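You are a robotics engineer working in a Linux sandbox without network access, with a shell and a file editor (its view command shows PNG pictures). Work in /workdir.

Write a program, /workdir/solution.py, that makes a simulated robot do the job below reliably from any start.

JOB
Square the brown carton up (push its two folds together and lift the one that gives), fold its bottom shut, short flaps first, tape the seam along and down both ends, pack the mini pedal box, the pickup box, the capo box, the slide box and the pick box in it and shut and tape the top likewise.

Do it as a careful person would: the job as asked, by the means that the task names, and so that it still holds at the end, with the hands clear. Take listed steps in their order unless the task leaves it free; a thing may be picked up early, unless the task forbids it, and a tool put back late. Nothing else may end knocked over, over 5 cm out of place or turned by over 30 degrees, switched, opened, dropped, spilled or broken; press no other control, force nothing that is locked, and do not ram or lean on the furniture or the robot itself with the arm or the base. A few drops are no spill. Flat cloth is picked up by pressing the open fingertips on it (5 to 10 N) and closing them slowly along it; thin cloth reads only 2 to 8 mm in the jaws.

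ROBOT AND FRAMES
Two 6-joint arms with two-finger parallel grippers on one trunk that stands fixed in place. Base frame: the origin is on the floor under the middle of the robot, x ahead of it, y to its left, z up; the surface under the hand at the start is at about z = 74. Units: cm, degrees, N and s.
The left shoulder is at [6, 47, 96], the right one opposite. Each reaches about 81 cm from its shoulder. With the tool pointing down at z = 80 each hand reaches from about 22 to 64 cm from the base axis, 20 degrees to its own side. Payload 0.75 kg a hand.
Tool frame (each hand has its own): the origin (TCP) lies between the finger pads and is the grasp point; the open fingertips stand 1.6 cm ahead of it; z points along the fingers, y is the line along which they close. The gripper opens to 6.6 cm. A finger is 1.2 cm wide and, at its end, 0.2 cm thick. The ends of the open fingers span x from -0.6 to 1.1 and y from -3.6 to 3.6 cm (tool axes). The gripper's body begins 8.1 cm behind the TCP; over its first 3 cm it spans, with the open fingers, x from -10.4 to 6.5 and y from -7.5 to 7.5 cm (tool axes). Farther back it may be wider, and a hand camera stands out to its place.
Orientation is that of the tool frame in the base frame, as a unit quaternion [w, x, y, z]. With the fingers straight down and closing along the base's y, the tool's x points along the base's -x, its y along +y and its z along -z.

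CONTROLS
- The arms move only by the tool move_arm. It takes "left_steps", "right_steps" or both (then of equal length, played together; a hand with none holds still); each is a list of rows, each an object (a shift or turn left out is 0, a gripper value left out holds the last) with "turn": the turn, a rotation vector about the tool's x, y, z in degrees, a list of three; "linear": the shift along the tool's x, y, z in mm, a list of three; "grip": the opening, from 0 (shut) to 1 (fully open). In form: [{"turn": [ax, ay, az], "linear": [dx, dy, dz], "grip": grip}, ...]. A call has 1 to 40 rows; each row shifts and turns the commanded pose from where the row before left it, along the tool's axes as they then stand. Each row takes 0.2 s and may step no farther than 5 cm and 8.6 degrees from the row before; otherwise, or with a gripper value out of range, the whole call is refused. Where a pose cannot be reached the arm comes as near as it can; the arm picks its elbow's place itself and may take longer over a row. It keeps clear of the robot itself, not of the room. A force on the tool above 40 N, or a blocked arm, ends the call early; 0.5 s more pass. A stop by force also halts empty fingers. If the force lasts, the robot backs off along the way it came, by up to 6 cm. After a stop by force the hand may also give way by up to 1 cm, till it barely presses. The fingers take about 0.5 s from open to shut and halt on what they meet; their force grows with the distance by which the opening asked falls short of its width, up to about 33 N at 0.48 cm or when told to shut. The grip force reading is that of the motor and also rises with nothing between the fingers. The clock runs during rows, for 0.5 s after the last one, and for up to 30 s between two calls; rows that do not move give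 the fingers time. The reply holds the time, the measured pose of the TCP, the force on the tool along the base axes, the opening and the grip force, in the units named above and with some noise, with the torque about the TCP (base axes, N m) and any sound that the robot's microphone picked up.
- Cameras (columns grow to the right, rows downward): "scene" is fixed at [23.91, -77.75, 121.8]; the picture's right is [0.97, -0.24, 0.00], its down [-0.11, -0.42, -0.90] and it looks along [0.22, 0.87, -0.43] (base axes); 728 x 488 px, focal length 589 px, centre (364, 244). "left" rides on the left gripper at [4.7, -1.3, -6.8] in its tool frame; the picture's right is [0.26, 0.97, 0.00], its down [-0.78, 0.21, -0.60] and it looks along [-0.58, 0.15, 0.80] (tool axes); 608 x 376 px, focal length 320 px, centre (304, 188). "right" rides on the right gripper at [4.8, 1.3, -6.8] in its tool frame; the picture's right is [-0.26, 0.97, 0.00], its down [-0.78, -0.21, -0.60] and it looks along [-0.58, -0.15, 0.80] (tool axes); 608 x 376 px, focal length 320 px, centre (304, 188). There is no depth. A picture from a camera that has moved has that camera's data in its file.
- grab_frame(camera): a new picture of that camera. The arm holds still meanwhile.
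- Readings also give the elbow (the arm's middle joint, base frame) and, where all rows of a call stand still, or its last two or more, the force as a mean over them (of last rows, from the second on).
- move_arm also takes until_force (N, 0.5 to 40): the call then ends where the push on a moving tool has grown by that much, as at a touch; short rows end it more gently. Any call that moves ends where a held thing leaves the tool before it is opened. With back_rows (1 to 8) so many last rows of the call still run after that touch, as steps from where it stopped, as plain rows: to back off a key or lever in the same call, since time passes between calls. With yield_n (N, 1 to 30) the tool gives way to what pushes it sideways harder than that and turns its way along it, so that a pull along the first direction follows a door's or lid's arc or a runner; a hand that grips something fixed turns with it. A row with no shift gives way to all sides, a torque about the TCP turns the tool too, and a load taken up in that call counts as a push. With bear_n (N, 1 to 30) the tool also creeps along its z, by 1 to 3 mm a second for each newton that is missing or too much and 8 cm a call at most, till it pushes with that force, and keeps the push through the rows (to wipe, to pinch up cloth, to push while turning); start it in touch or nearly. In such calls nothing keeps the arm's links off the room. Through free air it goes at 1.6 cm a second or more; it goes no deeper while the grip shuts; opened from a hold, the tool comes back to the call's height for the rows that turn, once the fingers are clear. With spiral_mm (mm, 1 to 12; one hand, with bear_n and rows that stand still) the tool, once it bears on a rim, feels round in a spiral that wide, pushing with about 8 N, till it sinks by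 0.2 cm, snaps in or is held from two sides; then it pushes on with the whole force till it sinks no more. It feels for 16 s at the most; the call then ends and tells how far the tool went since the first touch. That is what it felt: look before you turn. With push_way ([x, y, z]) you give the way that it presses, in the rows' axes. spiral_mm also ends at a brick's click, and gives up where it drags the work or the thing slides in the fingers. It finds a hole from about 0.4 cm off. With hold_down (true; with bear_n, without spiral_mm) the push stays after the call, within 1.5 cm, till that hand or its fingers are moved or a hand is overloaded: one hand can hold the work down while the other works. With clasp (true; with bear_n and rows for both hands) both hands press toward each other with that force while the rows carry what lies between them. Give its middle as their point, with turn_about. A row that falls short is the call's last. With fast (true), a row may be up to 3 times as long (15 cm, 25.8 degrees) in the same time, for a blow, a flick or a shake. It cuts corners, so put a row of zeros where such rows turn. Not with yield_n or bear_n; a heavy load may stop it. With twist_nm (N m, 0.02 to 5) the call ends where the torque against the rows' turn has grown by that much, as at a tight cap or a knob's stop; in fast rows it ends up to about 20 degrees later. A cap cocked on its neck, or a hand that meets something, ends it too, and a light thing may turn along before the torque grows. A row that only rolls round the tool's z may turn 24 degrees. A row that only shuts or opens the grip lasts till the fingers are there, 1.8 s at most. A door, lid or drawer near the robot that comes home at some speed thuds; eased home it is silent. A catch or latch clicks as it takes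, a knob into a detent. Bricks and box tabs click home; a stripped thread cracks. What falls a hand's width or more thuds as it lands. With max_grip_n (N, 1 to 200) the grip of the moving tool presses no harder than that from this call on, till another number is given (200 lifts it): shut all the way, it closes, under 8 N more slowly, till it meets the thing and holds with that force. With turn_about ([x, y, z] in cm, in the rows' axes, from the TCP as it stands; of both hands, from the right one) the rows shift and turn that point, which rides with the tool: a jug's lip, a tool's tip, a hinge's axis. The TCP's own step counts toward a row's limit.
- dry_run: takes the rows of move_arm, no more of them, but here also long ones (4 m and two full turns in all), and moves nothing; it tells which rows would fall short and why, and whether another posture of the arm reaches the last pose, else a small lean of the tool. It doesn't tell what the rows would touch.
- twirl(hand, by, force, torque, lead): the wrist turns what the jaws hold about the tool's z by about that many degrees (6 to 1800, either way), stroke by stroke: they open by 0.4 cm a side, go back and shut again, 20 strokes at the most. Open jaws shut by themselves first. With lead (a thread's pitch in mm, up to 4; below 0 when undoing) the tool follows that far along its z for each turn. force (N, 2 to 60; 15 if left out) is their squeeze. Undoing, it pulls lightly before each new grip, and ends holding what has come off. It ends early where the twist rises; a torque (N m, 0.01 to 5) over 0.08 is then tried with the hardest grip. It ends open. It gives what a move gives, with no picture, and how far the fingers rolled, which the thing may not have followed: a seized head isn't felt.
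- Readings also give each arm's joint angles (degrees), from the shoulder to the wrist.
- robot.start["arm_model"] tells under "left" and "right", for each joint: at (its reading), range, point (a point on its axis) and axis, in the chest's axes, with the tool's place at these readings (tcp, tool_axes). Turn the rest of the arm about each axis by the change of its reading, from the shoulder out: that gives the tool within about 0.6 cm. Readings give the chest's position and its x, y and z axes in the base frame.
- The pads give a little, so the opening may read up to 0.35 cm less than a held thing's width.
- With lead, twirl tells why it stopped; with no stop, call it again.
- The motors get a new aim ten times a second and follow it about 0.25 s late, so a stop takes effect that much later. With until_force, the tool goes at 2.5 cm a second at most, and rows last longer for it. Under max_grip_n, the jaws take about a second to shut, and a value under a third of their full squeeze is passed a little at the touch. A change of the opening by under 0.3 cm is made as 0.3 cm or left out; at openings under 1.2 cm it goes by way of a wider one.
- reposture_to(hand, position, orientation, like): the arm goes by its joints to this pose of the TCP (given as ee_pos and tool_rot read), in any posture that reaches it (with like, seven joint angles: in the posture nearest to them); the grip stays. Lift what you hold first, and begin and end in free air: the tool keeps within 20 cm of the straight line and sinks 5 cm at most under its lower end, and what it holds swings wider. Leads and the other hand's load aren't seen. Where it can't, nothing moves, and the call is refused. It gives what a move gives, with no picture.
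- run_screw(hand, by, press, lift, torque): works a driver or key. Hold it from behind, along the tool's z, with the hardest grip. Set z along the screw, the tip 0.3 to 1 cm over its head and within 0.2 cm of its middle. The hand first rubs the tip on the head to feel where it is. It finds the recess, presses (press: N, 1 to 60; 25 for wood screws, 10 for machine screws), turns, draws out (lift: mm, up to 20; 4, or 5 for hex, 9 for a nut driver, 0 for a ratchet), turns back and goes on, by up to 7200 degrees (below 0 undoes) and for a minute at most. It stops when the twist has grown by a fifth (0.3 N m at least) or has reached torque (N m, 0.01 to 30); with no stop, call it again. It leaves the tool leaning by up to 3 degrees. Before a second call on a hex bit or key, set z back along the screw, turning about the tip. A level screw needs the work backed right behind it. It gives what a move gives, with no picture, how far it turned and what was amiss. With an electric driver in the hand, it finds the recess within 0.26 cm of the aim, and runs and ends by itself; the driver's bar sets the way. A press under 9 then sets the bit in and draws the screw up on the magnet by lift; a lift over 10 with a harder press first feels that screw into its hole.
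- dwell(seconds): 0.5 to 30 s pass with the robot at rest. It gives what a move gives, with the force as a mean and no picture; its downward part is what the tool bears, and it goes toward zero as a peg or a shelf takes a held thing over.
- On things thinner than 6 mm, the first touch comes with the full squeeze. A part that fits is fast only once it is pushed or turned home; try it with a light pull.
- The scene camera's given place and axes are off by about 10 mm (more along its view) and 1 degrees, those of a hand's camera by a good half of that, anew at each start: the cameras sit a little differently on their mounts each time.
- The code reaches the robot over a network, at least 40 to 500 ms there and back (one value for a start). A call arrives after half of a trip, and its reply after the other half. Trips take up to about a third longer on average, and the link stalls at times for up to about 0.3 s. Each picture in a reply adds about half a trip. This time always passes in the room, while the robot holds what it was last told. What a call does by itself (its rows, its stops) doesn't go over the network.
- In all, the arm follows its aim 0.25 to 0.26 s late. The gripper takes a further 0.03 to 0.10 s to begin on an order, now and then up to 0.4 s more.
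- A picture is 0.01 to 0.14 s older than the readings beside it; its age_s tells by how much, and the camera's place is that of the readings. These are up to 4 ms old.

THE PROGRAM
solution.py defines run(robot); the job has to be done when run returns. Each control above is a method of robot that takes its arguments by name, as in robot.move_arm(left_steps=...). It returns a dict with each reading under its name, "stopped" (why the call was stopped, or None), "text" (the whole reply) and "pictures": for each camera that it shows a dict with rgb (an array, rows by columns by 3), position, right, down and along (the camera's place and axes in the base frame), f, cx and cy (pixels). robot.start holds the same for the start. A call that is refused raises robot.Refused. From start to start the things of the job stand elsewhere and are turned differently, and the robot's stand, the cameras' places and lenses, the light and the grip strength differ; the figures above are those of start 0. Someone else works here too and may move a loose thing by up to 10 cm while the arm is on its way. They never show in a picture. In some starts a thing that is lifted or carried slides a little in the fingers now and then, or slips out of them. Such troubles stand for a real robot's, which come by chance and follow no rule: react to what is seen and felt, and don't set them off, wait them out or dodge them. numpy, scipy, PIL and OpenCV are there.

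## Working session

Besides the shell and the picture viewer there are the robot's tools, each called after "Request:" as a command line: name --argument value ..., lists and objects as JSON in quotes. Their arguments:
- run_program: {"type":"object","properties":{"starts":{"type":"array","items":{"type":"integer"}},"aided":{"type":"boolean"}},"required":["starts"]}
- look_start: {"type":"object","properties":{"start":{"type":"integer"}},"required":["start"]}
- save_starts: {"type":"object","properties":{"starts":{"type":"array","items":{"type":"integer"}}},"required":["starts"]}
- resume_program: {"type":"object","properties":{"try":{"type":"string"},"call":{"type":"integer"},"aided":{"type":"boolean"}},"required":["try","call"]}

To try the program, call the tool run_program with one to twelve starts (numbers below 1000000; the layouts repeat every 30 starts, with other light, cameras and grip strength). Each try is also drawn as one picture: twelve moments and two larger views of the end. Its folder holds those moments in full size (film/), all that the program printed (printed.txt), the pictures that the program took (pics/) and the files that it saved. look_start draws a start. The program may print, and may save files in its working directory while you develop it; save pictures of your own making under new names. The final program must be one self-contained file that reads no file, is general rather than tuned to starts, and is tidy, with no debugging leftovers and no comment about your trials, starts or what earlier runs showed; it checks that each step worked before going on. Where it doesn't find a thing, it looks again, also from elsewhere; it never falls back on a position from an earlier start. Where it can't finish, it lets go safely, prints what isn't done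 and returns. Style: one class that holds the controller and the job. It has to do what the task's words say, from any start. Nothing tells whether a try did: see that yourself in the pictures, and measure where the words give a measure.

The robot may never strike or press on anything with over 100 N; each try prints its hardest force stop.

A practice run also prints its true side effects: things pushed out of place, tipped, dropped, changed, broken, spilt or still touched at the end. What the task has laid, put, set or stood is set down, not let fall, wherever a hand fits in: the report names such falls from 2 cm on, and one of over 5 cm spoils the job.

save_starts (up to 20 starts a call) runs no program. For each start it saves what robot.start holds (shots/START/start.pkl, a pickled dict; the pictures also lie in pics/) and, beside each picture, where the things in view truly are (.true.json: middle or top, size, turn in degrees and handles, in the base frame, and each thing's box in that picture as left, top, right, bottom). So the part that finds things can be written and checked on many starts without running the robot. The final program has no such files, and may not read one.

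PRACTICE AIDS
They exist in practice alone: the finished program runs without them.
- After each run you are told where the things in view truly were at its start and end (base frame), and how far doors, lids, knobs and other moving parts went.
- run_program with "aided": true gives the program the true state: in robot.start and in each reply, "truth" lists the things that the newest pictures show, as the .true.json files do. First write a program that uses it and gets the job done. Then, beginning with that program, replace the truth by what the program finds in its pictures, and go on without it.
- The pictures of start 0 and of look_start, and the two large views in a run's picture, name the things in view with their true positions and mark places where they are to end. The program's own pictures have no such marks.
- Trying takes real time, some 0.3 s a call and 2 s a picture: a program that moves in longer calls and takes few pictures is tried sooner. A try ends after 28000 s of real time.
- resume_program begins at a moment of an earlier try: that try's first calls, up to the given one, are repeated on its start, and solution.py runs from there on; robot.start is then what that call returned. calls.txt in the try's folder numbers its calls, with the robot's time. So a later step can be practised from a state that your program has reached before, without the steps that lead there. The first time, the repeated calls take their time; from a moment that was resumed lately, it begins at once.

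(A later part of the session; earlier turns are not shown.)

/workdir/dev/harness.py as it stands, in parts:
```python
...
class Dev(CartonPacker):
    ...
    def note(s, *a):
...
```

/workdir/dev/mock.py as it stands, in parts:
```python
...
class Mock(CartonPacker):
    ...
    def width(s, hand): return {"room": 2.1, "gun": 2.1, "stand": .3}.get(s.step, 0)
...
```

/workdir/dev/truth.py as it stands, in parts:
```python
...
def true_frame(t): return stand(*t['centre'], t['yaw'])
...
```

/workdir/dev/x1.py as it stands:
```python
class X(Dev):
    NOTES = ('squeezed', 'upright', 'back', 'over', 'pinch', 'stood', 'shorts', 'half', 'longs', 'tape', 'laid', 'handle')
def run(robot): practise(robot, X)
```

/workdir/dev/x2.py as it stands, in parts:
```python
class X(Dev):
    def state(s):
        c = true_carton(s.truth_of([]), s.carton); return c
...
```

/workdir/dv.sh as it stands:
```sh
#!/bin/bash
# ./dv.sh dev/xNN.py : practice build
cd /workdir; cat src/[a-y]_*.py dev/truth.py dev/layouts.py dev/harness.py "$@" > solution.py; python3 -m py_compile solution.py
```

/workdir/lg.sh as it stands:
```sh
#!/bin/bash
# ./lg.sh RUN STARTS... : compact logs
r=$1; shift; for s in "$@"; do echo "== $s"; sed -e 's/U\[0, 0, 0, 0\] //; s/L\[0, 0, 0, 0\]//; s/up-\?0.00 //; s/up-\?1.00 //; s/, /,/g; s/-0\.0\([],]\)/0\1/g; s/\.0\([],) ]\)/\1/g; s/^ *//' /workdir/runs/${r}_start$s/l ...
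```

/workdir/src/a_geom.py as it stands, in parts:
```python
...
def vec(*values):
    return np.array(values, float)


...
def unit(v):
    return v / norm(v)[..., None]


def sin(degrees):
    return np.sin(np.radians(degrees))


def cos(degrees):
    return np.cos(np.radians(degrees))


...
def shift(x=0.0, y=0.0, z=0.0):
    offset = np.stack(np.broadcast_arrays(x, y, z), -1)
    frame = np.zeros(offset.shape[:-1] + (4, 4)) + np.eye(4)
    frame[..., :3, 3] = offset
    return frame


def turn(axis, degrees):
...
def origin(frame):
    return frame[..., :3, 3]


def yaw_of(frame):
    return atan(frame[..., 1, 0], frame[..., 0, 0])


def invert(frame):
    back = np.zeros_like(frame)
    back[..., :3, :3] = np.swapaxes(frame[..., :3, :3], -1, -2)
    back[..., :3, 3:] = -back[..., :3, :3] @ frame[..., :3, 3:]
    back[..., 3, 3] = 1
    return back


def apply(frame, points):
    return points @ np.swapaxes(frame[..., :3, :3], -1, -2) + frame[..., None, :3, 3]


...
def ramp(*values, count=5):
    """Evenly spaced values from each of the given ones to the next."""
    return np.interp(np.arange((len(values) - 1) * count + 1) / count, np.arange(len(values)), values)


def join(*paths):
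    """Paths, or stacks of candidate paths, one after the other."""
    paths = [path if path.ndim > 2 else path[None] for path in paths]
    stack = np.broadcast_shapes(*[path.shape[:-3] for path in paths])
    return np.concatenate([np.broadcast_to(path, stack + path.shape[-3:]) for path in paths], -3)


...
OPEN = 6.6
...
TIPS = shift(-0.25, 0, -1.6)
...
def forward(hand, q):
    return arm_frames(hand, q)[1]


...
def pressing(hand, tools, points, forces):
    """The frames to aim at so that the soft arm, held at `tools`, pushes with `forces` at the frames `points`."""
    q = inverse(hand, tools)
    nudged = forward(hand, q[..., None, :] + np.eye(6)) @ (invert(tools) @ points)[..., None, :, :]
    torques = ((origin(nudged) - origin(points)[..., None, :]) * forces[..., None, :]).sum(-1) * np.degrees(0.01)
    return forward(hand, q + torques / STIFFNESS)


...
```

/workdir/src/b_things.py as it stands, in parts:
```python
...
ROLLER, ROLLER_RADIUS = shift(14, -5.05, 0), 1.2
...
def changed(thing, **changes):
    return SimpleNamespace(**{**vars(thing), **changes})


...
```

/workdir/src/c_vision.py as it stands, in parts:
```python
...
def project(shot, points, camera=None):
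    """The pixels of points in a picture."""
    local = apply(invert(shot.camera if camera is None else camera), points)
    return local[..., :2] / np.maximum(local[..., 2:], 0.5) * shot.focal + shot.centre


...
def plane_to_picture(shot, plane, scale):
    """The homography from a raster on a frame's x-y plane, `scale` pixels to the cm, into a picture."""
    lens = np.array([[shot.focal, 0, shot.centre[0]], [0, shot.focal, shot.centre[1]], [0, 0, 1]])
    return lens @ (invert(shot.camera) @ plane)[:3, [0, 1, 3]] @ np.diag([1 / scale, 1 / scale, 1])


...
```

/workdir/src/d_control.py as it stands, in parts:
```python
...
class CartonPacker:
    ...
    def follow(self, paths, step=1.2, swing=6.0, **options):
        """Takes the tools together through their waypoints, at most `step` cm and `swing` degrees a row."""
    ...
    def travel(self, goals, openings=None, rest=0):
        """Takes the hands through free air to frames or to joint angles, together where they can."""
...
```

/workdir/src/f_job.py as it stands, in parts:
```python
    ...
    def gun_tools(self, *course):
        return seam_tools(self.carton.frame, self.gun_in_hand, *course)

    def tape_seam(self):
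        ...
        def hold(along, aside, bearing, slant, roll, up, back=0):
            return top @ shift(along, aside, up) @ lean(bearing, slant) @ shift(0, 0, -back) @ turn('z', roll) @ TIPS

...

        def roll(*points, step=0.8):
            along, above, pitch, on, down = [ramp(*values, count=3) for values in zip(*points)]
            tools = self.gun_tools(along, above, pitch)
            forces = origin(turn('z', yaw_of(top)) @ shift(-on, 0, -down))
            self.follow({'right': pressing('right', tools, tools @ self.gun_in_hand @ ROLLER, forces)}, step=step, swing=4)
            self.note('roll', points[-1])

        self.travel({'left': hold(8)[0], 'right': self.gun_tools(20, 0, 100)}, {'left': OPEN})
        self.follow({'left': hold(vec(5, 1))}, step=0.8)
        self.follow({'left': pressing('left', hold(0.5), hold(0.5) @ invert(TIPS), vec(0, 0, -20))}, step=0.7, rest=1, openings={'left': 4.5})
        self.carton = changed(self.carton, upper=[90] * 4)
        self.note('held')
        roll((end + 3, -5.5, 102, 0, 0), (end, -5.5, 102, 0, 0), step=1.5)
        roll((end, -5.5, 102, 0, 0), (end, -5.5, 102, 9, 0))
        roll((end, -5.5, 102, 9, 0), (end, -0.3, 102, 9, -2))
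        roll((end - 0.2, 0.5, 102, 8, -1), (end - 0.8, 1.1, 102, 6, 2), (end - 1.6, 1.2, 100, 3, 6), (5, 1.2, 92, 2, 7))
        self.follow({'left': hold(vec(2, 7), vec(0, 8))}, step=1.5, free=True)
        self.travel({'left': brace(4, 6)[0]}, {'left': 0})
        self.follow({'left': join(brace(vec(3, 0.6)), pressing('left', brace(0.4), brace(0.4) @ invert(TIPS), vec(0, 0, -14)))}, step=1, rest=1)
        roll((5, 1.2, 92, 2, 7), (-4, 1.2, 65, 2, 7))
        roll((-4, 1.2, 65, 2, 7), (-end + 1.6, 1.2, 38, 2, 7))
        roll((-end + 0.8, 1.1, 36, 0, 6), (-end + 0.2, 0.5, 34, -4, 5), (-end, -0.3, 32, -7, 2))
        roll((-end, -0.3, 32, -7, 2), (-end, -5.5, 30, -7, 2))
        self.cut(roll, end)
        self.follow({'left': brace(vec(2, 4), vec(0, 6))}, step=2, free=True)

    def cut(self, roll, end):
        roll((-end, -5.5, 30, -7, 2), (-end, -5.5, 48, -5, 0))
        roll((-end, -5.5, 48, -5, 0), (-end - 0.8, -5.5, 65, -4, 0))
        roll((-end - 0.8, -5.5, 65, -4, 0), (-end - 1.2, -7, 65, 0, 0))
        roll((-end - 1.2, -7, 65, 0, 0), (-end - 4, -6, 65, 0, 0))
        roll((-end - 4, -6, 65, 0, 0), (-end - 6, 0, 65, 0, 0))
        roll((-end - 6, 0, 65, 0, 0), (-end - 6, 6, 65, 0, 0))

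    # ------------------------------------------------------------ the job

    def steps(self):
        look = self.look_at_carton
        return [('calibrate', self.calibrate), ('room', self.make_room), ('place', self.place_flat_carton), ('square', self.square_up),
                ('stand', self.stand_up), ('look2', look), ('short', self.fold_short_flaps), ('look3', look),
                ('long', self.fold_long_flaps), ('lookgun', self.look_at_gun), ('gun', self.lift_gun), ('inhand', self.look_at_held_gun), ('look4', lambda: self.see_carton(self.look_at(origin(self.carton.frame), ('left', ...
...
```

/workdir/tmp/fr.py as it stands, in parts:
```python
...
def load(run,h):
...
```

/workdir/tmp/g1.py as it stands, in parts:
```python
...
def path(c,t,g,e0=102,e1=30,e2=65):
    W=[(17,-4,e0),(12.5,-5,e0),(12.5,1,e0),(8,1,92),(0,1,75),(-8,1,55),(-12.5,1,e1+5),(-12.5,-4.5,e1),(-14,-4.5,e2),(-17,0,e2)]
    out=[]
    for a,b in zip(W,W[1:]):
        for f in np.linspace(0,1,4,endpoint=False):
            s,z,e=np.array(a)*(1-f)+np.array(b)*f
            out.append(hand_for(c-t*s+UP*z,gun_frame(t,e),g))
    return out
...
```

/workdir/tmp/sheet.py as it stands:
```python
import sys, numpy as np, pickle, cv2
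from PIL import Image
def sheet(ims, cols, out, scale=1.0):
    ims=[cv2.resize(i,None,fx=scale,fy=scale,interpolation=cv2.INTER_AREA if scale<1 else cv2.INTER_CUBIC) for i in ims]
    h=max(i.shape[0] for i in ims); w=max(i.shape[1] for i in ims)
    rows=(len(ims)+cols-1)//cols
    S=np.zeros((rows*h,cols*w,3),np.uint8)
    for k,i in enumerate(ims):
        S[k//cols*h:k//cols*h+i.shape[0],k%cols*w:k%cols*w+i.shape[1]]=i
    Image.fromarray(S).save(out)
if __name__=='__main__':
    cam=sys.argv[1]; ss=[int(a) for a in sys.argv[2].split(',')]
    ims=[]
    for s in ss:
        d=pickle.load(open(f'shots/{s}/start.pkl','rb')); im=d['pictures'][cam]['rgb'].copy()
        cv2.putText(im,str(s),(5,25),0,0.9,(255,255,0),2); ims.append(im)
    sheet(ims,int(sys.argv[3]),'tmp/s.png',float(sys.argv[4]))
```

```bash
cd /workdir; SKIP=xxx ./lg.sh 054 0 | tail -30; ls runs/054_start0/pics | tail -40 | tr '\n' ' '; cat tmp/crop.py tmp/v.py; ls runs | tail -20 | tr '\n' ' '
```

```text
== 0
145 handle 2.17 e [0.2,-0.1,-0.1] [0.3,0,0] F [-6,6,-2] [-10,1,4] (40.9,-14.2,87.1,-42) sh90 U[53,87,53,86] L[1,0,0,0]
carton (40.9,-14.2,87.1,-42) sh90 U[53,87,53,87] L[1,0,1,0]
161 held roller [20.5 -0.1  0.7] e99 phi55 e [0.9,-1.7,7.8] [0.2,0,0.5] F [3,-8,35] [-18,-3,-12] (41,-14.1,87.1,-42) sh90 U[90,92,90,92] L[1,0,1,0]
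163 roll [ 12.6  -5.5 102.    0.    0. ] roller [12.8 -0.2 -5.9] e102 phi55 e [0.9,-1.6,7.7] [0.2,0,-0.6] F [3,-7,36] [19,4,-1] (41,-14,87.1,-42) sh90 U[91,95,91,95] L[1,0,1,0]
165 roll [ 12.6  -5.5 102.    9.    0. ] roller [11.8 -0.7 -6. ] e103 phi55 e [0.9,-1.6,7.7] [0.8,-1.1,-0.5] F [2,-4,35] [13,-2,0] (41,-14,87.1,-42) sh90 U[91,96,91,96] L[1,0,2,0]
167 roll [ 12.6  -0.3 102.    9.   -2. ] roller [11.5 -0.3  0. ] e103 phi55 e [0.9,-1.6,7.7] [0.6,-0.9,-0.3] F [1,-3,35] [-7,-5,-12] (41,-14,87.1,-42) sh90 U[91,96,91,96] L[1,0,2,0] rip,rip
169 roll [ 5.   1.2 92.   2.   7. ] roller [10.  -2.1 -0.8] e87 phi53 e [0.8,-1.6,7.7] [1.7,-2.1,-0.3] F [1,-2,35] [25,-1,2] (41,-14,87.1,-42) sh90 U[91,96,91,96] L[1,0,1,0]
174 roll [-4.   1.2 65.   2.   7. ] roller [ 5.8 -1.8  0.2] e64 phi52 e [0.2,-1,5] [0.5,-0.5,0.7] F [-12,10,20] [-1,-11,-3] (34.8,-8.1,87.1,-46) sh88 U[33,98,90,92] L[1,0,0,0]
176 roll [-11.    1.2  38.    2.    7. ] roller [-1.5 -1.2  0.3] e38 phi53 e [0,-1.2,5] [0.5,-0.3,0.8] F [-6,3,21] [4,-15,-2] (34.6,-8.3,87.1,-46) sh88 U[34,90,90,90] L[1,0,-1,0] snap
178 roll [-12.6  -0.3  32.   -7.    2. ] roller [-1.3 -0.2  0.5] e30 phi54 e [-0.3,-1.4,5] [0.3,0.1,1] F [-5,0,20] [5,-7,1] (34.3,-8.5,87.1,-46) sh88 U[40,90,90,90] L[1,0,-4,0]
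180 roll [-12.6  -5.5  30.   -7.    2. ] roller [-0.7  1.9 -0.6] e23 phi53 e [-0.9,-1.9,4.9] [0.3,0.7,3.2] F [-5,-4,19] [2,14,20] (33.7,-9.1,87,-46) sh88 U[54,90,90,90] L[1,0,-10,0]
182 roll [-12.6  -5.5  48.   -5.    0. ] roller [ 0.2  1.  -0.5] e42 phi53 e [-0.6,-1.6,5] [0.3,0,3.2] F [-6,2,21] [-1,14,16] (33.9,-8.9,87.1,-46) sh88 U[45,90,90,90] L[1,0,-7,0]
184 roll [-13.4  -5.5  65.   -4.    0. ] roller [-0.1  1.4  0.2] e59 phi52 e [-0.5,-1.5,4.9] [0.5,-0.2,4.6] F [-6,2,22] [-1,10,25] (34,-8.8,87.1,-46) sh88 U[45,90,90,91] L[1,0,-6,0]
186 roll [-13.8  -7.   65.    0.    0. ] roller [-1.2 -0.1 -1. ] e59 phi48 e [-0.5,-1.5,5] [0.7,0,4.2] F [-4,-1,21] [2,1,26] (34,-8.7,87.1,-46) sh88 U[39,92,90,91] L[1,0,-6,0]
176_scene.json 176_scene.png 183_left.json 183_left.png 184_scene.json 184_scene.png 186_left.json 186_left.png 187_scene.json 187_scene.png 192_scene.json 192_scene.png 194_scene.json 194_scene.png 196_scene.json 196_scene.png 198_scene.json 198_scene.png 200_scene.json 200_scene.png 205_scene.json 205_scene.png 207_scene.json 207_scene.png 209_scene.json 209_scene.png 211_scene.json 211_scene.png 213_scene.json 213_scene.png 215_scene.json 215_scene.png 217_scene.json 217_scene.png import sys,glob,cv2,numpy as np
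run=sorted(glob.glob('/workdir/runs/*'))[-1]
x0,y0,x1,y1,cols=map(int,sys.argv[1:6]); sc=float(sys.argv[6])
fs=[f for p in sys.argv[7:] for f in sorted(glob.glob(p if p.startswith('/') else run+'/'+p))]
ims=[]
for f in fs:
    im=cv2.resize(cv2.imread(f)[y0:y1,x0:x1],None,fx=sc,fy=sc,interpolation=cv2.INTER_CUBIC); cv2.putText(im,f.split('/')[-1][:-4],(3,14),0,.5,(0,255,255),1); ims.append(im)
h=max(i.shape[0] for i in ims); w=max(i.shape[1] for i in ims)
ims=[np.pad(i,((0,h-i.shape[0]),(0,w-i.shape[1]),(0,0))) for i in ims]
while len(ims)%cols: ims.append(ims[0]*0)
cv2.imwrite('/workdir/tmp/s.png',np.vstack([np.hstack(ims[i:i+cols]) for i in range(0,len(ims),cols)]))
import sys, glob, numpy as np, cv2, os
from PIL import Image
sys.path.insert(0,'/workdir/tmp')
from sheet import sheet
cols=int(sys.argv[1]); sc=float(sys.argv[2]); fs=sys.argv[3:]
ims=[]
for f in fs:
    im=np.array(Image.open(f).convert('RGB')); cv2.putText(im,os.path.basename(f)[:-4],(5,20),0,0.6,(255,255,0),2); ims.append(im)
sheet(ims,cols,'/workdir/tmp/s.png',sc)
048_start26 048_start3 049_start12 049_start18 049_start26 049_start3 050_start0 050_start12 050_start18 050_start26 050_start3 051_start0 051_start12 051_start18 051_start3 052_start0 052_start12 052_start3 053_start0 054_start0 
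```

```bash
cd /workdir; python3 tmp/crop.py 230 20 560 300 2 2.2 '19[468]_scene.png' '200_scene.png'
```

```text
Traceback (most recent call last):
  File "/workdir/tmp/crop.py", line 8, in <module>
    h=max(i.shape[0] for i in ims); w=max(i.shape[1] for i in ims)
ValueError: max() iterable argument is empty
```

View /workdir/tmp/s.png

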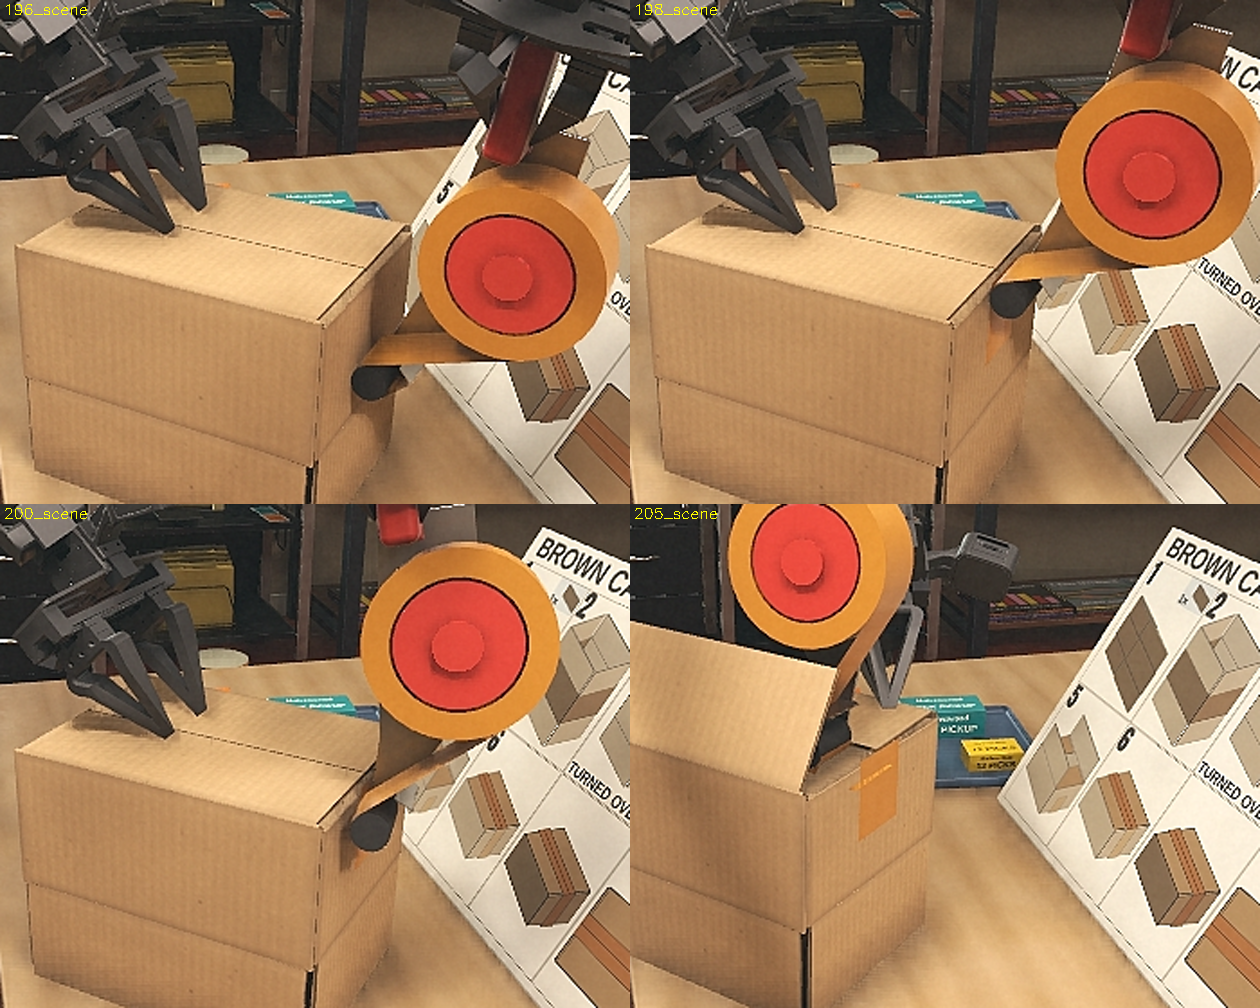

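```bash
cd /workdir; cat > tmp/ld.py <<'EOF'
import sys, glob, pickle, json
sys.path.insert(0,'/workdir')
for f in sorted(glob.glob('/workdir/src/[a-c]*_*.py')): exec(compile(open(f).read(),f,'exec'))
exec(compile(open('/workdir/dev/truth.py').read(),'truth','exec'))
np.set_printoptions(precision=2, suppress=True, linewidth=200)
def load_shots(run):
    S = pickle.load(open(f'/workdir/runs/{run}/shots.pkl','rb'))
    fs = sorted([f for f in glob.glob(f'/workdir/runs/{run}/pics/*.png') if 'scene' not in f], key=lambda f:int(f.split('/')[-1].split('_')[0]))
    return S, fs
EOF
python3 - <<'EOF'
exec(open('/workdir/tmp/ld.py').read())
S,fs=load_shots('054_start0'); print(len(S),[ (s.call,s.hand,s.step) for s in S]); print([f.split('/')[-1] for f in fs])
for t in S[-2].truth: 
    if 'gun' in t['name']: print(t)
EOF
```

```text
2 [(152, 'left', 'inhand'), (155, 'left', 'look4')]
['183_left.png', '186_left.png']
{'name': 'red tape gun', 'centre': [34.1, -32.4, 112.2], 'size': [30.7, 12.5, 5.8], 'yaw': -116.0, 'tilt': 89, 'foot_top_z': [96.8, 127.6], 'handles': [[32.9, -31.2, 121.5]]}
```

```bash
cd /workdir; cat > tmp/gunov.py <<'EOF'
exec(open('/workdir/tmp/ld.py').read())
S,fs=load_shots('054_start0'); s=S[0]; im=cv2.imread(fs[0]); Z=2.5
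im=cv2.resize(im,None,fx=Z,fy=Z,interpolation=cv2.INTER_CUBIC)
t=[t for t in s.truth if 'gun' in t['name']][0]
tool=forward('right',s.state['q']['right'])
c = vec(*t['centre']); w = tool[:3, :3].T @ (c - t['handles'][0])
gy = vec(0, np.sign(w[1]), 0); gx = unit(w * vec(1, 0, 1)); G = shift(*c); G[:3, :3] = tool[:3, :3] @ np.c_[gx, gy, np.cross(gx, gy)]
print(G, apply(invert(G),np.array(t['handles'])))
def poly(P,col):
    p=((project(s,apply(G,P))+.5)*Z-.5); cv2.polylines(im,[np.round(p*16).astype(np.int32)],True,col,1,cv2.LINE_AA,4)
a=np.arange(0,360,10.)
for z in (-2.4,2.4):
    poly(np.c_[3.4+5.4*cos(a),.9+5.4*sin(a),z+0*a],(0,255,0))
for z in (-2.6,2.6):
    poly(np.c_[14+1.2*cos(a),-5.05+1.2*sin(a),z+0*a],(255,255,0))
for z in (-1.6,1.6): poly(np.array([(-15.4,-2.6,z),(-2.7,-2.6,z),(-2.7,-.6,z),(-15.4,-.6,z)]),(255,0,255))
cv2.imwrite('/workdir/tmp/s.png',im)
EOF
python3 tmp/gunov.py
```

```text
[[ -0.     0.76  -0.65  34.1 ]
 [ -0.02  -0.65  -0.76 -32.4 ]
 [ -1.     0.01   0.01 112.2 ]
 [  0.     0.     0.     1.  ]] [[-9.31 -1.63 -0.  ]]
```

View /workdir/tmp/s.png

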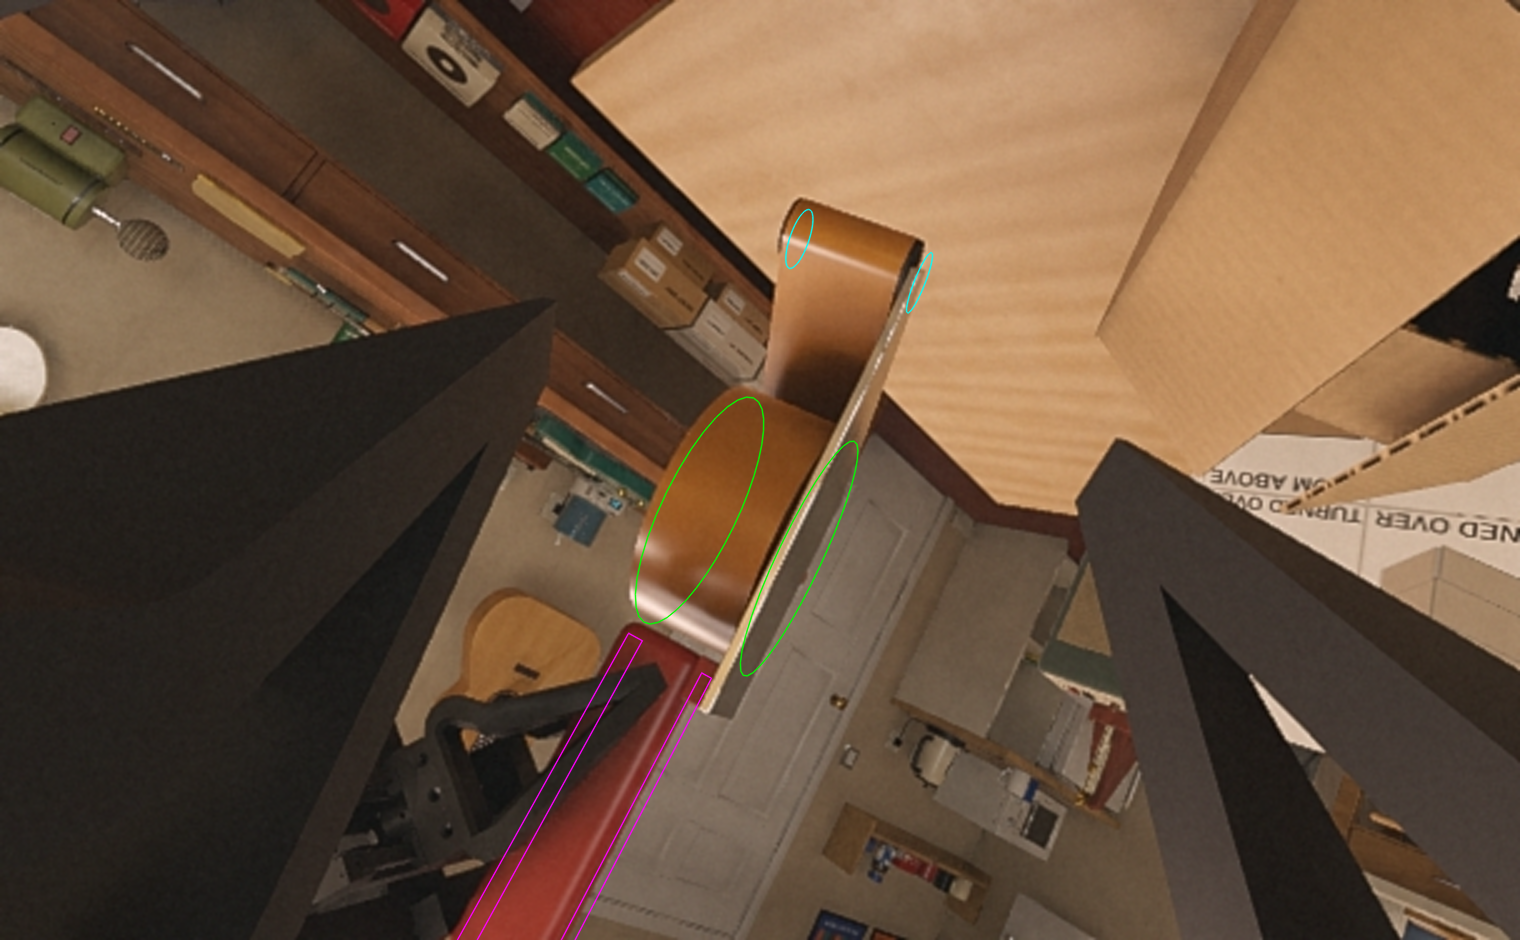

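```bash
cd /workdir; cat > tmp/gunov.py <<'EOF'
exec(open('/workdir/tmp/ld.py').read())
out=[]
for run in ('051_start0','051_start3'):
    S,fs=load_shots(run)
    for s,f in zip(S,fs):
        if s.step=='lookgun':
            t=[t for t in s.truth if 'gun' in t['name']][0]; print(t, f); G=true_frame(t)
            s.rgb=cv2.imread(f); print(apply(invert(G),origin(s.camera)[None]))
            for z in (2.6,):
                W=plane_to_picture(s,G@shift(-18,10,z)@turn('x',180),36)
                im=cv2.warpPerspective(s.rgb,W,(36*36,36*20),flags=cv2.INTER_CUBIC|cv2.WARP_INVERSE_MAP)
                for x in range(-18,19,1):
                    for y in range(-10,11,1): cv2.circle(im,((x+18)*36,(10-y)*36),2 if (x%5 or y%5) else 4,(0,255,0) if (x or y) else (255,0,0),-1)
                out.append(im)
cv2.imwrite('/workdir/tmp/s.png',np.vstack(out))
EOF
python3 tmp/gunov.py
```

```text
{'name': 'red tape gun', 'centre': [43.3, -50.5, 76.9], 'size': [30.7, 12.5, 5.8], 'yaw': -13.0, 'tilt': 0, 'foot_top_z': [74.0, 79.8], 'handles': [[33.8, -50.1, 76.9]]} /workdir/runs/051_start0/pics/149_left.png
[[-4.57 16.25 27.67]]
{'name': 'red tape gun', 'centre': [46.1, -48.7, 76.9], 'size': [30.7, 12.5, 5.8], 'yaw': -7.0, 'tilt': 0, 'foot_top_z': [74.0, 79.8], 'handles': [[36.6, -49.3, 76.9]]} /workdir/runs/051_start3/pics/145_left.png
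[[-8.32 13.86 27.66]]
```

View /workdir/tmp/s.png

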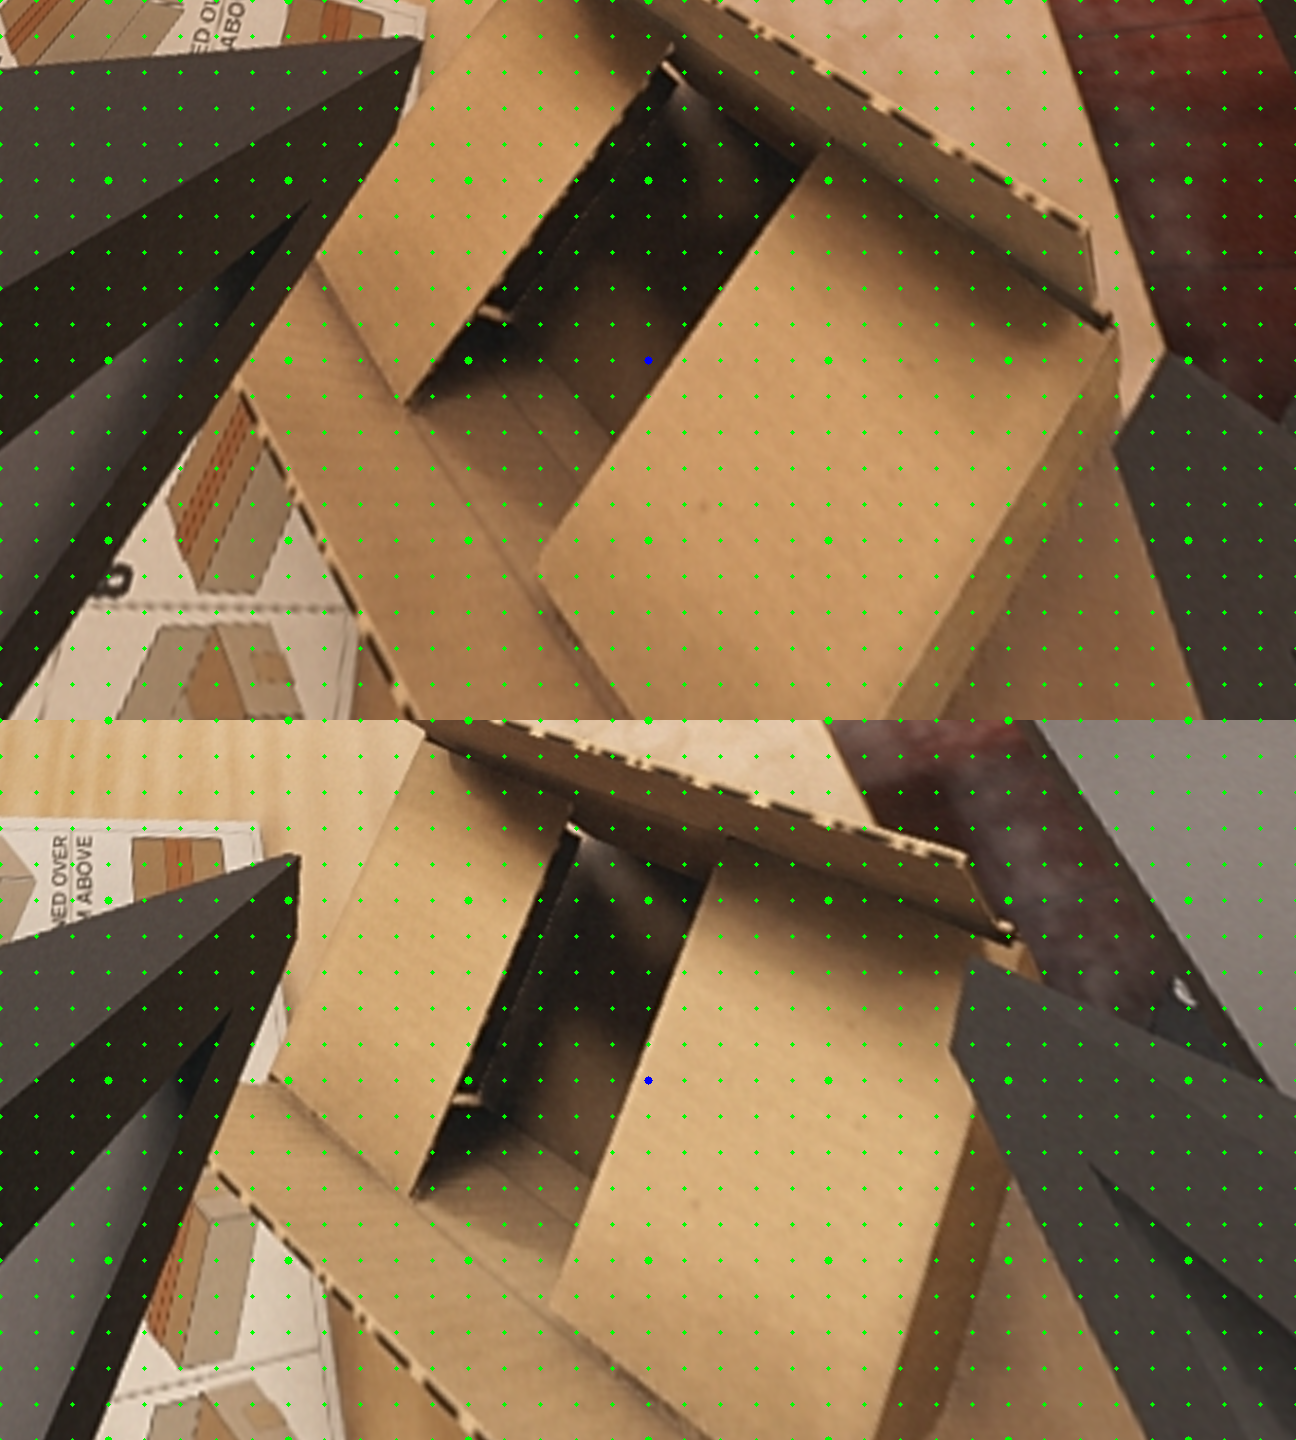

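```bash
cd /workdir; sed -i "s/if 'scene' not in f\]/if 'scene' not in f and '\/000_' not in f]/" tmp/ld.py; python3 tmp/gunov.py; python3 -c "
import cv2; im=cv2.imread('/workdir/tmp/s.png'); cv2.imwrite('/workdir/tmp/s.png', im[:720])"
```

```text
{'name': 'red tape gun', 'centre': [43.3, -50.5, 76.9], 'size': [30.7, 12.5, 5.8], 'yaw': -13.0, 'tilt': 0, 'foot_top_z': [74.0, 79.8], 'handles': [[33.8, -50.1, 76.9]]} /workdir/runs/051_start0/pics/163_right.png
[[-4.57 16.25 27.67]]
{'name': 'red tape gun', 'centre': [46.1, -48.7, 76.9], 'size': [30.7, 12.5, 5.8], 'yaw': -7.0, 'tilt': 0, 'foot_top_z': [74.0, 79.8], 'handles': [[36.6, -49.3, 76.9]]} /workdir/runs/051_start3/pics/159_right.png
[[-8.32 13.86 27.66]]
```

View /workdir/tmp/s.png

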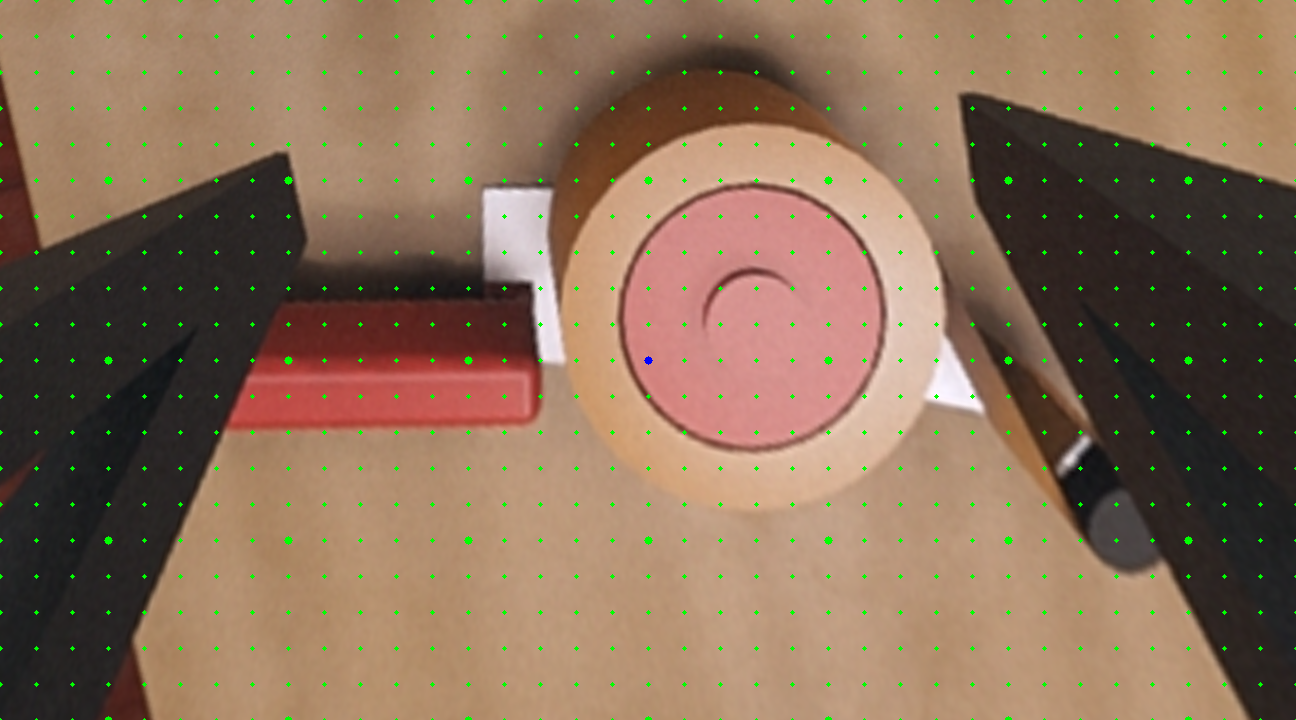

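```bash
cd /workdir; python3 - <<'EOF'
import re
p='/workdir/src/f_job.py'; s=open(p).read()
a=s.index("        def roll(*points, step=0.8):"); b=s.index("    # ------------------------------------------------------------ the job")
new='''        def roll(*points, step=0.8):
            along, above, pitch, on, down = [ramp(*values, count=3) for values in zip(*points)]
            tools = self.gun_tools(along, above, pitch)
            forces = origin(turn('z', yaw_of(top)) @ shift(-on, 0, -down))
            self.follow({'right': pressing('right', tools, tools @ self.gun_in_hand @ ROLLER, forces)}, step=step, swing=4)
            self.note('roll', points[-1], 'read', roller(), self.width('right'))

        def roller():
            return origin(invert(top) @ self.tool('right') @ self.gun_in_hand @ ROLLER)

        self.travel({'left': hold(8)[0], 'right': self.gun_tools(20, 0, 100)}, {'left': OPEN})
        self.follow({'left': hold(vec(5, 1))}, step=0.8)
        self.follow({'left': pressing('left', hold(0.5), hold(0.5) @ invert(TIPS), vec(0, 0, -15))}, step=0.7, rest=1, openings={'left': 4.5})
        self.carton = changed(self.carton, upper=[90] * 4)
        self.note('held')
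        roll((end + 3, -5.5, 102, 0, 0), (end, -5.5, 102, 0, 0), step=1.5)
        roll((end, -5.5, 102, 8, 0), (end, -1, 102, 8, -2))
        wall = roller()[0]
        for above in np.arange(0, 3.6, 0.5):
            roll((end, above, 102, 7, -2))
            if roller()[0] < wall - 1:
                break
        high = roller()[2]
        roll((end - 2, high, 102, 0, 4), (end - 2.5, high, 100, 1, 7))
        roll((end - 2.5, high, 100, 1, 7), (5, high, 92, 2, 7))
        self.follow({'left': hold(vec(2, 7), vec(0, 8))}, step=1.5, free=True)
        self.travel({'left': brace(4, 6)[0]}, {'left': 0})
        self.follow({'left': join(brace(vec(3, 0.6)), pressing('left', brace(0.4), brace(0.4) @ invert(TIPS), vec(0, 0, -14)))}, step=1, rest=1)
        roll((5, high, 92, 2, 7), (-4, high, 65, 2, 7))
        roll((-4, high, 65, 2, 7), (-end + 1.6, high, 38, 2, 7))
        for along in np.arange(1, -2.6, -0.5):
            roll((-end + along, high, 36, 2, 6))
            if roller()[2] < high - 1.2:
                break
        end = -roller()[0]
        roll((-end, -0.8, 34, -4, 2), (-end, -1.3, 32, -7, 2))
        roll((-end, -1.3, 32, -7, 2), (-end, -5.5, 30, -7, 2))
        self.cut(roll, end)
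        self.follow({'left': brace(vec(2, 4), vec(0, 6))}, step=2, free=True)

    def cut(self, roll, end):
        roll((-end, -5.5, 30, -7, 2), (-end, -5.5, 48, -5, 0))
        roll((-end, -5.5, 48, -5, 0), (-end - 0.8, -5.5, 65, -4, 0))
        roll((-end - 0.8, -5.5, 65, -4, 0), (-end - 1.2, -7, 65, 0, 0))
        roll((-end - 1.2, -7, 65, 0, 0), (-end - 4, -6, 65, 0, 0))
        roll((-end - 4, -6, 65, 0, 0), (-end - 6, 0, 65, 0, 0))
        roll((-end - 6, 0, 65, 0, 0), (-end - 6, 6, 65, 0, 0))

'''
open(p,'w').write(s[:a]+new+s[b:])
EOF
./dv.sh dev/x1.py
```

```text
(no output)
```

Request:
resume_program --try "054_start0" --call 157 --aided true

```text
start 0: the program ran to its end; ended at 438 s after 58 calls; force stops 0; side effects: order carton front bottom is still touched; picture: runs/055_start0/film.png
truly, at the start (base frame, cm): brown carton middle [43.8, -6.6, 74.2], turned -98.0 degrees; mini pedal box middle [48.1, 26.8, 76.6], turned -7.0 degrees; brown carton inside top [39.4, -6.0, 82.3], turned -98.0 degrees; pickup box middle [62.0, 25.0, 76.0], turned -7.0 degrees; capo box middle [44.0, 18.0, 75.6], turned -9.0 degrees; slide box middle [54.7, 16.7, 76.0], turned -9.0 degrees; pick box middle [64.4, 15.5, 75.4], turned -6.0 degrees; brown carton front bottom flap middle [34.8, -5.3, 74.2], turned to 0.0 degrees (shut 90.0, open 0.0); brown carton left bottom flap middle [35.6, -2.4, 74.8], turned to 0.0 degrees (shut 90.0, open 0.0); brown carton back bottom flap middle [32.5, -21.2, 75.1], turned to 0.0 degrees (shut 90.0, open 0.0); brown carton left wall middle [44.2, -3.7, 74.8], turned to 2.0 degrees (shut 90.0, open 0.0); brown carton back wall middle [41.5, -22.5, 75.1], turned to 178.0 degrees (shut 90.0, open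 0.0); brown carton right bottom flap middle [32.4, -24.2, 74.5], turned to -0.0 degrees (shut 90.0, open 0.0); brown carton right wall middle [41.1, -25.5, 74.5], turned to 2.0 degrees (shut 90.0, open 0.0); brown carton left top flap middle [52.9, -4.9, 74.8], turned to 0.0 degrees (shut 90.0, open 0.0); brown carton front top flap middle [52.9, -8.0, 74.2], turned to 0.0 degrees (shut 90.0, open 0.0)
truly, at the end (base frame, cm): brown carton middle [33.4, 10.0, 103.6], turned 169.0 degrees; mini pedal box middle [48.1, 26.8, 76.6], turned -7.0 degrees; brown carton inside top [31.8, 1.0, 105.2], turned 169.0 degrees; pickup box middle [62.0, 25.0, 76.0], turned -7.0 degrees; capo box middle [44.0, 18.0, 75.6], turned -9.0 degrees; slide box middle [54.7, 16.7, 76.0], turned -9.0 degrees; pick box middle [64.4, 15.5, 75.4], turned -6.0 degrees; brown carton front bottom flap middle [32.8, 4.5, 107.0], turned to 90.2 degrees (shut 90.0, open 0.0); brown carton left bottom flap middle [38.7, -0.5, 104.4], turned to 89.9 degrees (shut 90.0, open 0.0); brown carton right bottom flap middle [24.9, 2.3, 106.3], turned to 89.9 degrees (shut 90.0, open 0.0); brown carton back bottom flap middle [30.8, -3.0, 104.4], turned to 89.9 degrees (shut 90.0, open 0.0); brown carton left wall middle [42.3, 0.3, 99.4], turned to 89.9 degrees (shut 90.0, open 0.0); brown carton right wall middle [20.6, 4.7, 102.5], turned to 89.9 degrees (shut 90.0, open 0.0); brown carton back wall middle [29.6, -5.0, 98.3], turned to 90.1 degrees (shut 90.0, open 0.0); brown carton front top flap middle [32.8, 13.1, 95.1], turned to 1.3 degrees (shut 90.0, open 0.0); brown carton left top flap middle [41.7, 3.3, 91.2], turned to 0.3 degrees (shut 90.0, open 0.0)
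truly, parts that move: brown carton front bottom flap turns from 90 (shut) to 0 (open) degrees: 0 at the start, 0 to 90.4 on the way, 90.2 at the end; brown carton left bottom flap turns from 90 (shut) to 0 (open) degrees: 0 at the start, 0 to 91.2 on the way, 89.9 at the end; brown carton back bottom flap turns from 90 (shut) to 0 (open) degrees: 0 at the start, 0 to 90.4 on the way, 89.9 at the end; brown carton left wall turns from 90 (shut) to 0 (open) degrees: 2 at the start, 2 to 89.9 on the way, 89.9 at the end; brown carton back wall turns from 90 (shut) to 0 (open) degrees: 178 at the start, 90.1 to 178 on the way, 90.1 at the end; brown carton right bottom flap turns from 90 (shut) to 0 (open) degrees: -0 at the start, -0 to 89.9 on the way, 89.9 at the end; brown carton right wall turns from 90 (shut) to 0 (open) degrees: 2 at the start, 2 to 89.9 on the way, 89.9 at the end; brown carton left top flap turns from 90 (shut) to 0 (open) degrees: 0 at the start, 0 to 0.4 on the way, 0.3 at the end
resumed /workdir/runs/054_start0/ck_tape.pkl
down:206@420 end 437
```

```bash
cd /workdir; SKIP=xxx ./lg.sh 055 0 | sed -e 's/ e \[[^]]*\] \[[^]]*\]//' ; ls runs/055_start0/pics | tr '\n' ' '
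```

```text
== 0
161 held roller [20.6 -0.1  0.6] e99 phi55 F [5,-13,30] [-12,-2,-9] (41,-14.1,87.1,-42) sh90 U[90,90,90,90] L[1,0,1,0]
163 roll [ 12.6  -5.5 102.    0.    0. ] read [12.5 -0.  -6. ] 2.17 roller [12.6 -0.3 -5.8] e102 phi55 F [4,-12,31] [20,4,-1] (41,-14.1,87.1,-42) sh90 U[90,91,90,90] L[1,0,1,0]
165 roll [ 12.6  -1.  102.    8.   -2. ] read [11.3 -0.  -1.1] 2.23 roller [11.7 -0.4 -1. ] e103 phi55 F [4,-10,28] [1,-4,-11] (41,-14.1,87.1,-42) sh90 U[90,91,90,90] L[0,0,1,0] rip,rip
167 roll [ 12.6   0.  102.    7.   -2. ] read [11.3  0.  -0. ] 2.23 roller [11.6 -0.1  0.1] e103 phi56 F [4,-9,28] [-12,-6,-13] (41,-14,87.1,-42) sh90 U[90,91,90,90] L[0,0,1,0]
169 roll [ 12.6   0.5 102.    7.   -2. ] read [11.   0.1  0.7] 2.23 roller [11.4 -0.3  0.9] e103 phi55 F [4,-9,29] [-11,-5,-10] (41,-14,87.1,-42) sh90 U[90,91,90,90] L[0,0,1,0]
171 roll [ 12.6   1.  102.    7.   -2. ] read [10.7  0.1  1.4] 2.18 roller [10.6  0.   1.4] e104 phi55 F [3,-8,28] [-14,-4,-12] (41,-14,87.1,-42) sh90 U[90,91,90,90] L[0,0,1,0]
173 roll [ 12.6   1.5 102.    7.   -2. ] read [10.3  0.2  2.1] 2.17 roller [10.4 -0.2  2.2] e104 phi55 F [3,-8,28] [-18,-5,-14] (41,-14,87.1,-42) sh90 U[90,91,90,90] L[0,0,1,0]
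175 roll [ 12.6   2.  102.    7.   -2. ] read [10.2  0.2  2.6] 2.17 roller [10.4  0.   2.7] e104 phi55 F [4,-7,28] [-18,-5,-13] (41,-14,87.1,-42) sh90 U[90,91,90,90] L[0,0,1,0]
177 roll [ 10.1   2.6 100.    1.    7. ] read [ 9.7 -0.4  1.4] 2.17 roller [ 9.9 -0.6  1.4] e101 phi55 F [3,-6,28] [18,4,7] (41,-14,87.1,-42) sh90 U[90,91,90,90] L[0,0,1,0] rip
179 roll [ 5.   2.6 92.   2.   7. ] read [ 4.2 -0.5  1.5] 2.17 roller [ 4.4 -0.8  1.4] e93 phi55 F [-2,6,24] [15,6,7] (41,-14,87.1,-42) sh90 U[90,91,90,90] L[0,0,1,0] rip,rip
184 roll [-4.   2.6 65.   2.   7. ] read [-4.9 -0.6  1.6] 2.17 roller [-4.8 -0.7  1.3] e66 phi55 F [7,-6,23] [-4,-13,-6] (41,-14,87.1,-42) sh90 U[90,90,90,90] L[0,0,1,0] rip,rip,rip
186 roll [-11.    2.6  38.    2.    7. ] read [-12.5  -0.5   1. ] 2.17 roller [-12.2  -0.6   0.5] e39 phi55 F [4,-5,23] [0,-16,-6] (41,-14,87.1,-42) sh90 U[90,90,90,90] L[0,0,1,0] rip,rip,rip
188 roll [-11.6   2.6  36.    2.    6. ] read [-13.1  -0.4   0.8] 2.17 roller [-12.7  -0.5   0.3] e38 phi55 F [6,-4,23] [3,-19,-8] (41,-14,87.1,-42) sh90 U[90,90,90,90] L[0,0,1,0]
190 roll [-13.1  -1.3  32.   -7.    2. ] read [-13.1  -0.1  -0.4] 2.17 roller [-12.6  -0.6  -0.9] e31 phi54 F [4,-5,22] [-5,-7,4] (41,-14,87.1,-42) sh90 U[90,90,90,90] L[0,0,1,0] rip
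192 roll [-13.1  -5.5  30.   -7.    2. ] read [-12.7  -0.1  -5.7] 2.18 roller [-12.3  -0.5  -6.2] e30 phi55 F [-5,3,20] [-4,4,2] (41,-13.9,87.1,-42) sh90 U[90,90,90,90] L[0,0,1,0]
194 roll [-13.1  -5.5  48.   -5.    0. ] read [-12.3  -0.1  -5.8] 2.2 roller [-12.2  -0.5  -6.3] e47 phi55 F [-3,2,21] [-2,19,-3] (41,-13.9,87.1,-42) sh90 U[90,90,90,90] L[0,0,1,0]
196 roll [-13.8  -5.5  65.   -4.    0. ] read [-13.7  -0.   -5.3] 2.2 roller [-13.8  -0.3  -5.8] e64 phi55 F [-2,1,20] [-1,18,1] (41,-13.9,87.1,-42) sh90 U[90,90,90,90] L[0,0,1,0]
198 roll [-14.2  -7.   65.    0.    0. ] read [-15.2   0.1  -6.8] 2.2 roller [-15.2  -0.3  -7.2] e66 phi55 F [-1,0,22] [-2,2,4] (41,-13.9,87.1,-42) sh90 U[90,90,90,90] L[0,0,1,0]
200 roll [-17.1  -6.   65.    0.    0. ] read [-17.6  -0.1  -6. ] 2.2 roller [-17.6  -0.5  -6.4] e66 phi55 F [-2,2,21] [-1,-16,-8] (41,-13.9,87.1,-42) sh90 U[90,90,90,90] L[0,0,1,0]
202 roll [-19.1   0.   65.    0.    0. ] read [-19.6  -0.2  -0. ] 2.2 roller [-19.8  -0.6  -0.4] e65 phi55 F [0,1,22] [0,-17,-11] (41,-13.9,87.1,-42) sh90 U[90,90,90,90] L[0,0,1,0]
204 roll [-19.1   6.   65.    0.    0. ] read [-19.6  -0.2   6. ] 2.2 roller [-19.8  -0.6   5.6] e65 phi55 F [0,0,21] [-2,-19,-16] (41,-13.9,87.1,-42) sh90 U[90,90,90,90] L[0,0,1,0] snap
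209 laid roller [  7.8 -42.2 -14.6] e-1 phi10 F [10,-8,-3] [3,0,4] (46.6,-9.9,93.1,2) up0.99 sh90 U[90,90,90,90] L[0,0,1,0]
carton (31.5,2.5,101,-11) up0.94 sh90 U[90,90,90,90] L[0,0,1,0]
196_scene.json 196_scene.png 198_scene.json 198_scene.png 200_scene.json 200_scene.png 202_scene.json 202_scene.png 204_scene.json 204_scene.png 206_scene.json 206_scene.png 208_scene.json 208_scene.png 210_scene.json 210_scene.png 212_scene.json 212_scene.png 214_scene.json 214_scene.png 219_scene.json 219_scene.png 221_scene.json 221_scene.png 223_scene.json 223_scene.png 225_scene.json 225_scene.png 227_scene.json 227_scene.png 229_scene.json 229_scene.png 231_scene.json 231_scene.png 233_scene.json 233_scene.png 235_scene.json 235_scene.png 237_scene.json 237_scene.png 239_scene.json 239_scene.png 244_scene.json 244_scene.png 248_left.json 248_left.png 249_right.json 249_right.png 250_scene.json 250_scene.png 
```

```bash
cd /workdir; python3 tmp/crop.py 60 20 520 330 3 1.15 pics/{212,214,221,227,229,231,235,237,239}_scene.png
```

```text
(no output)
```

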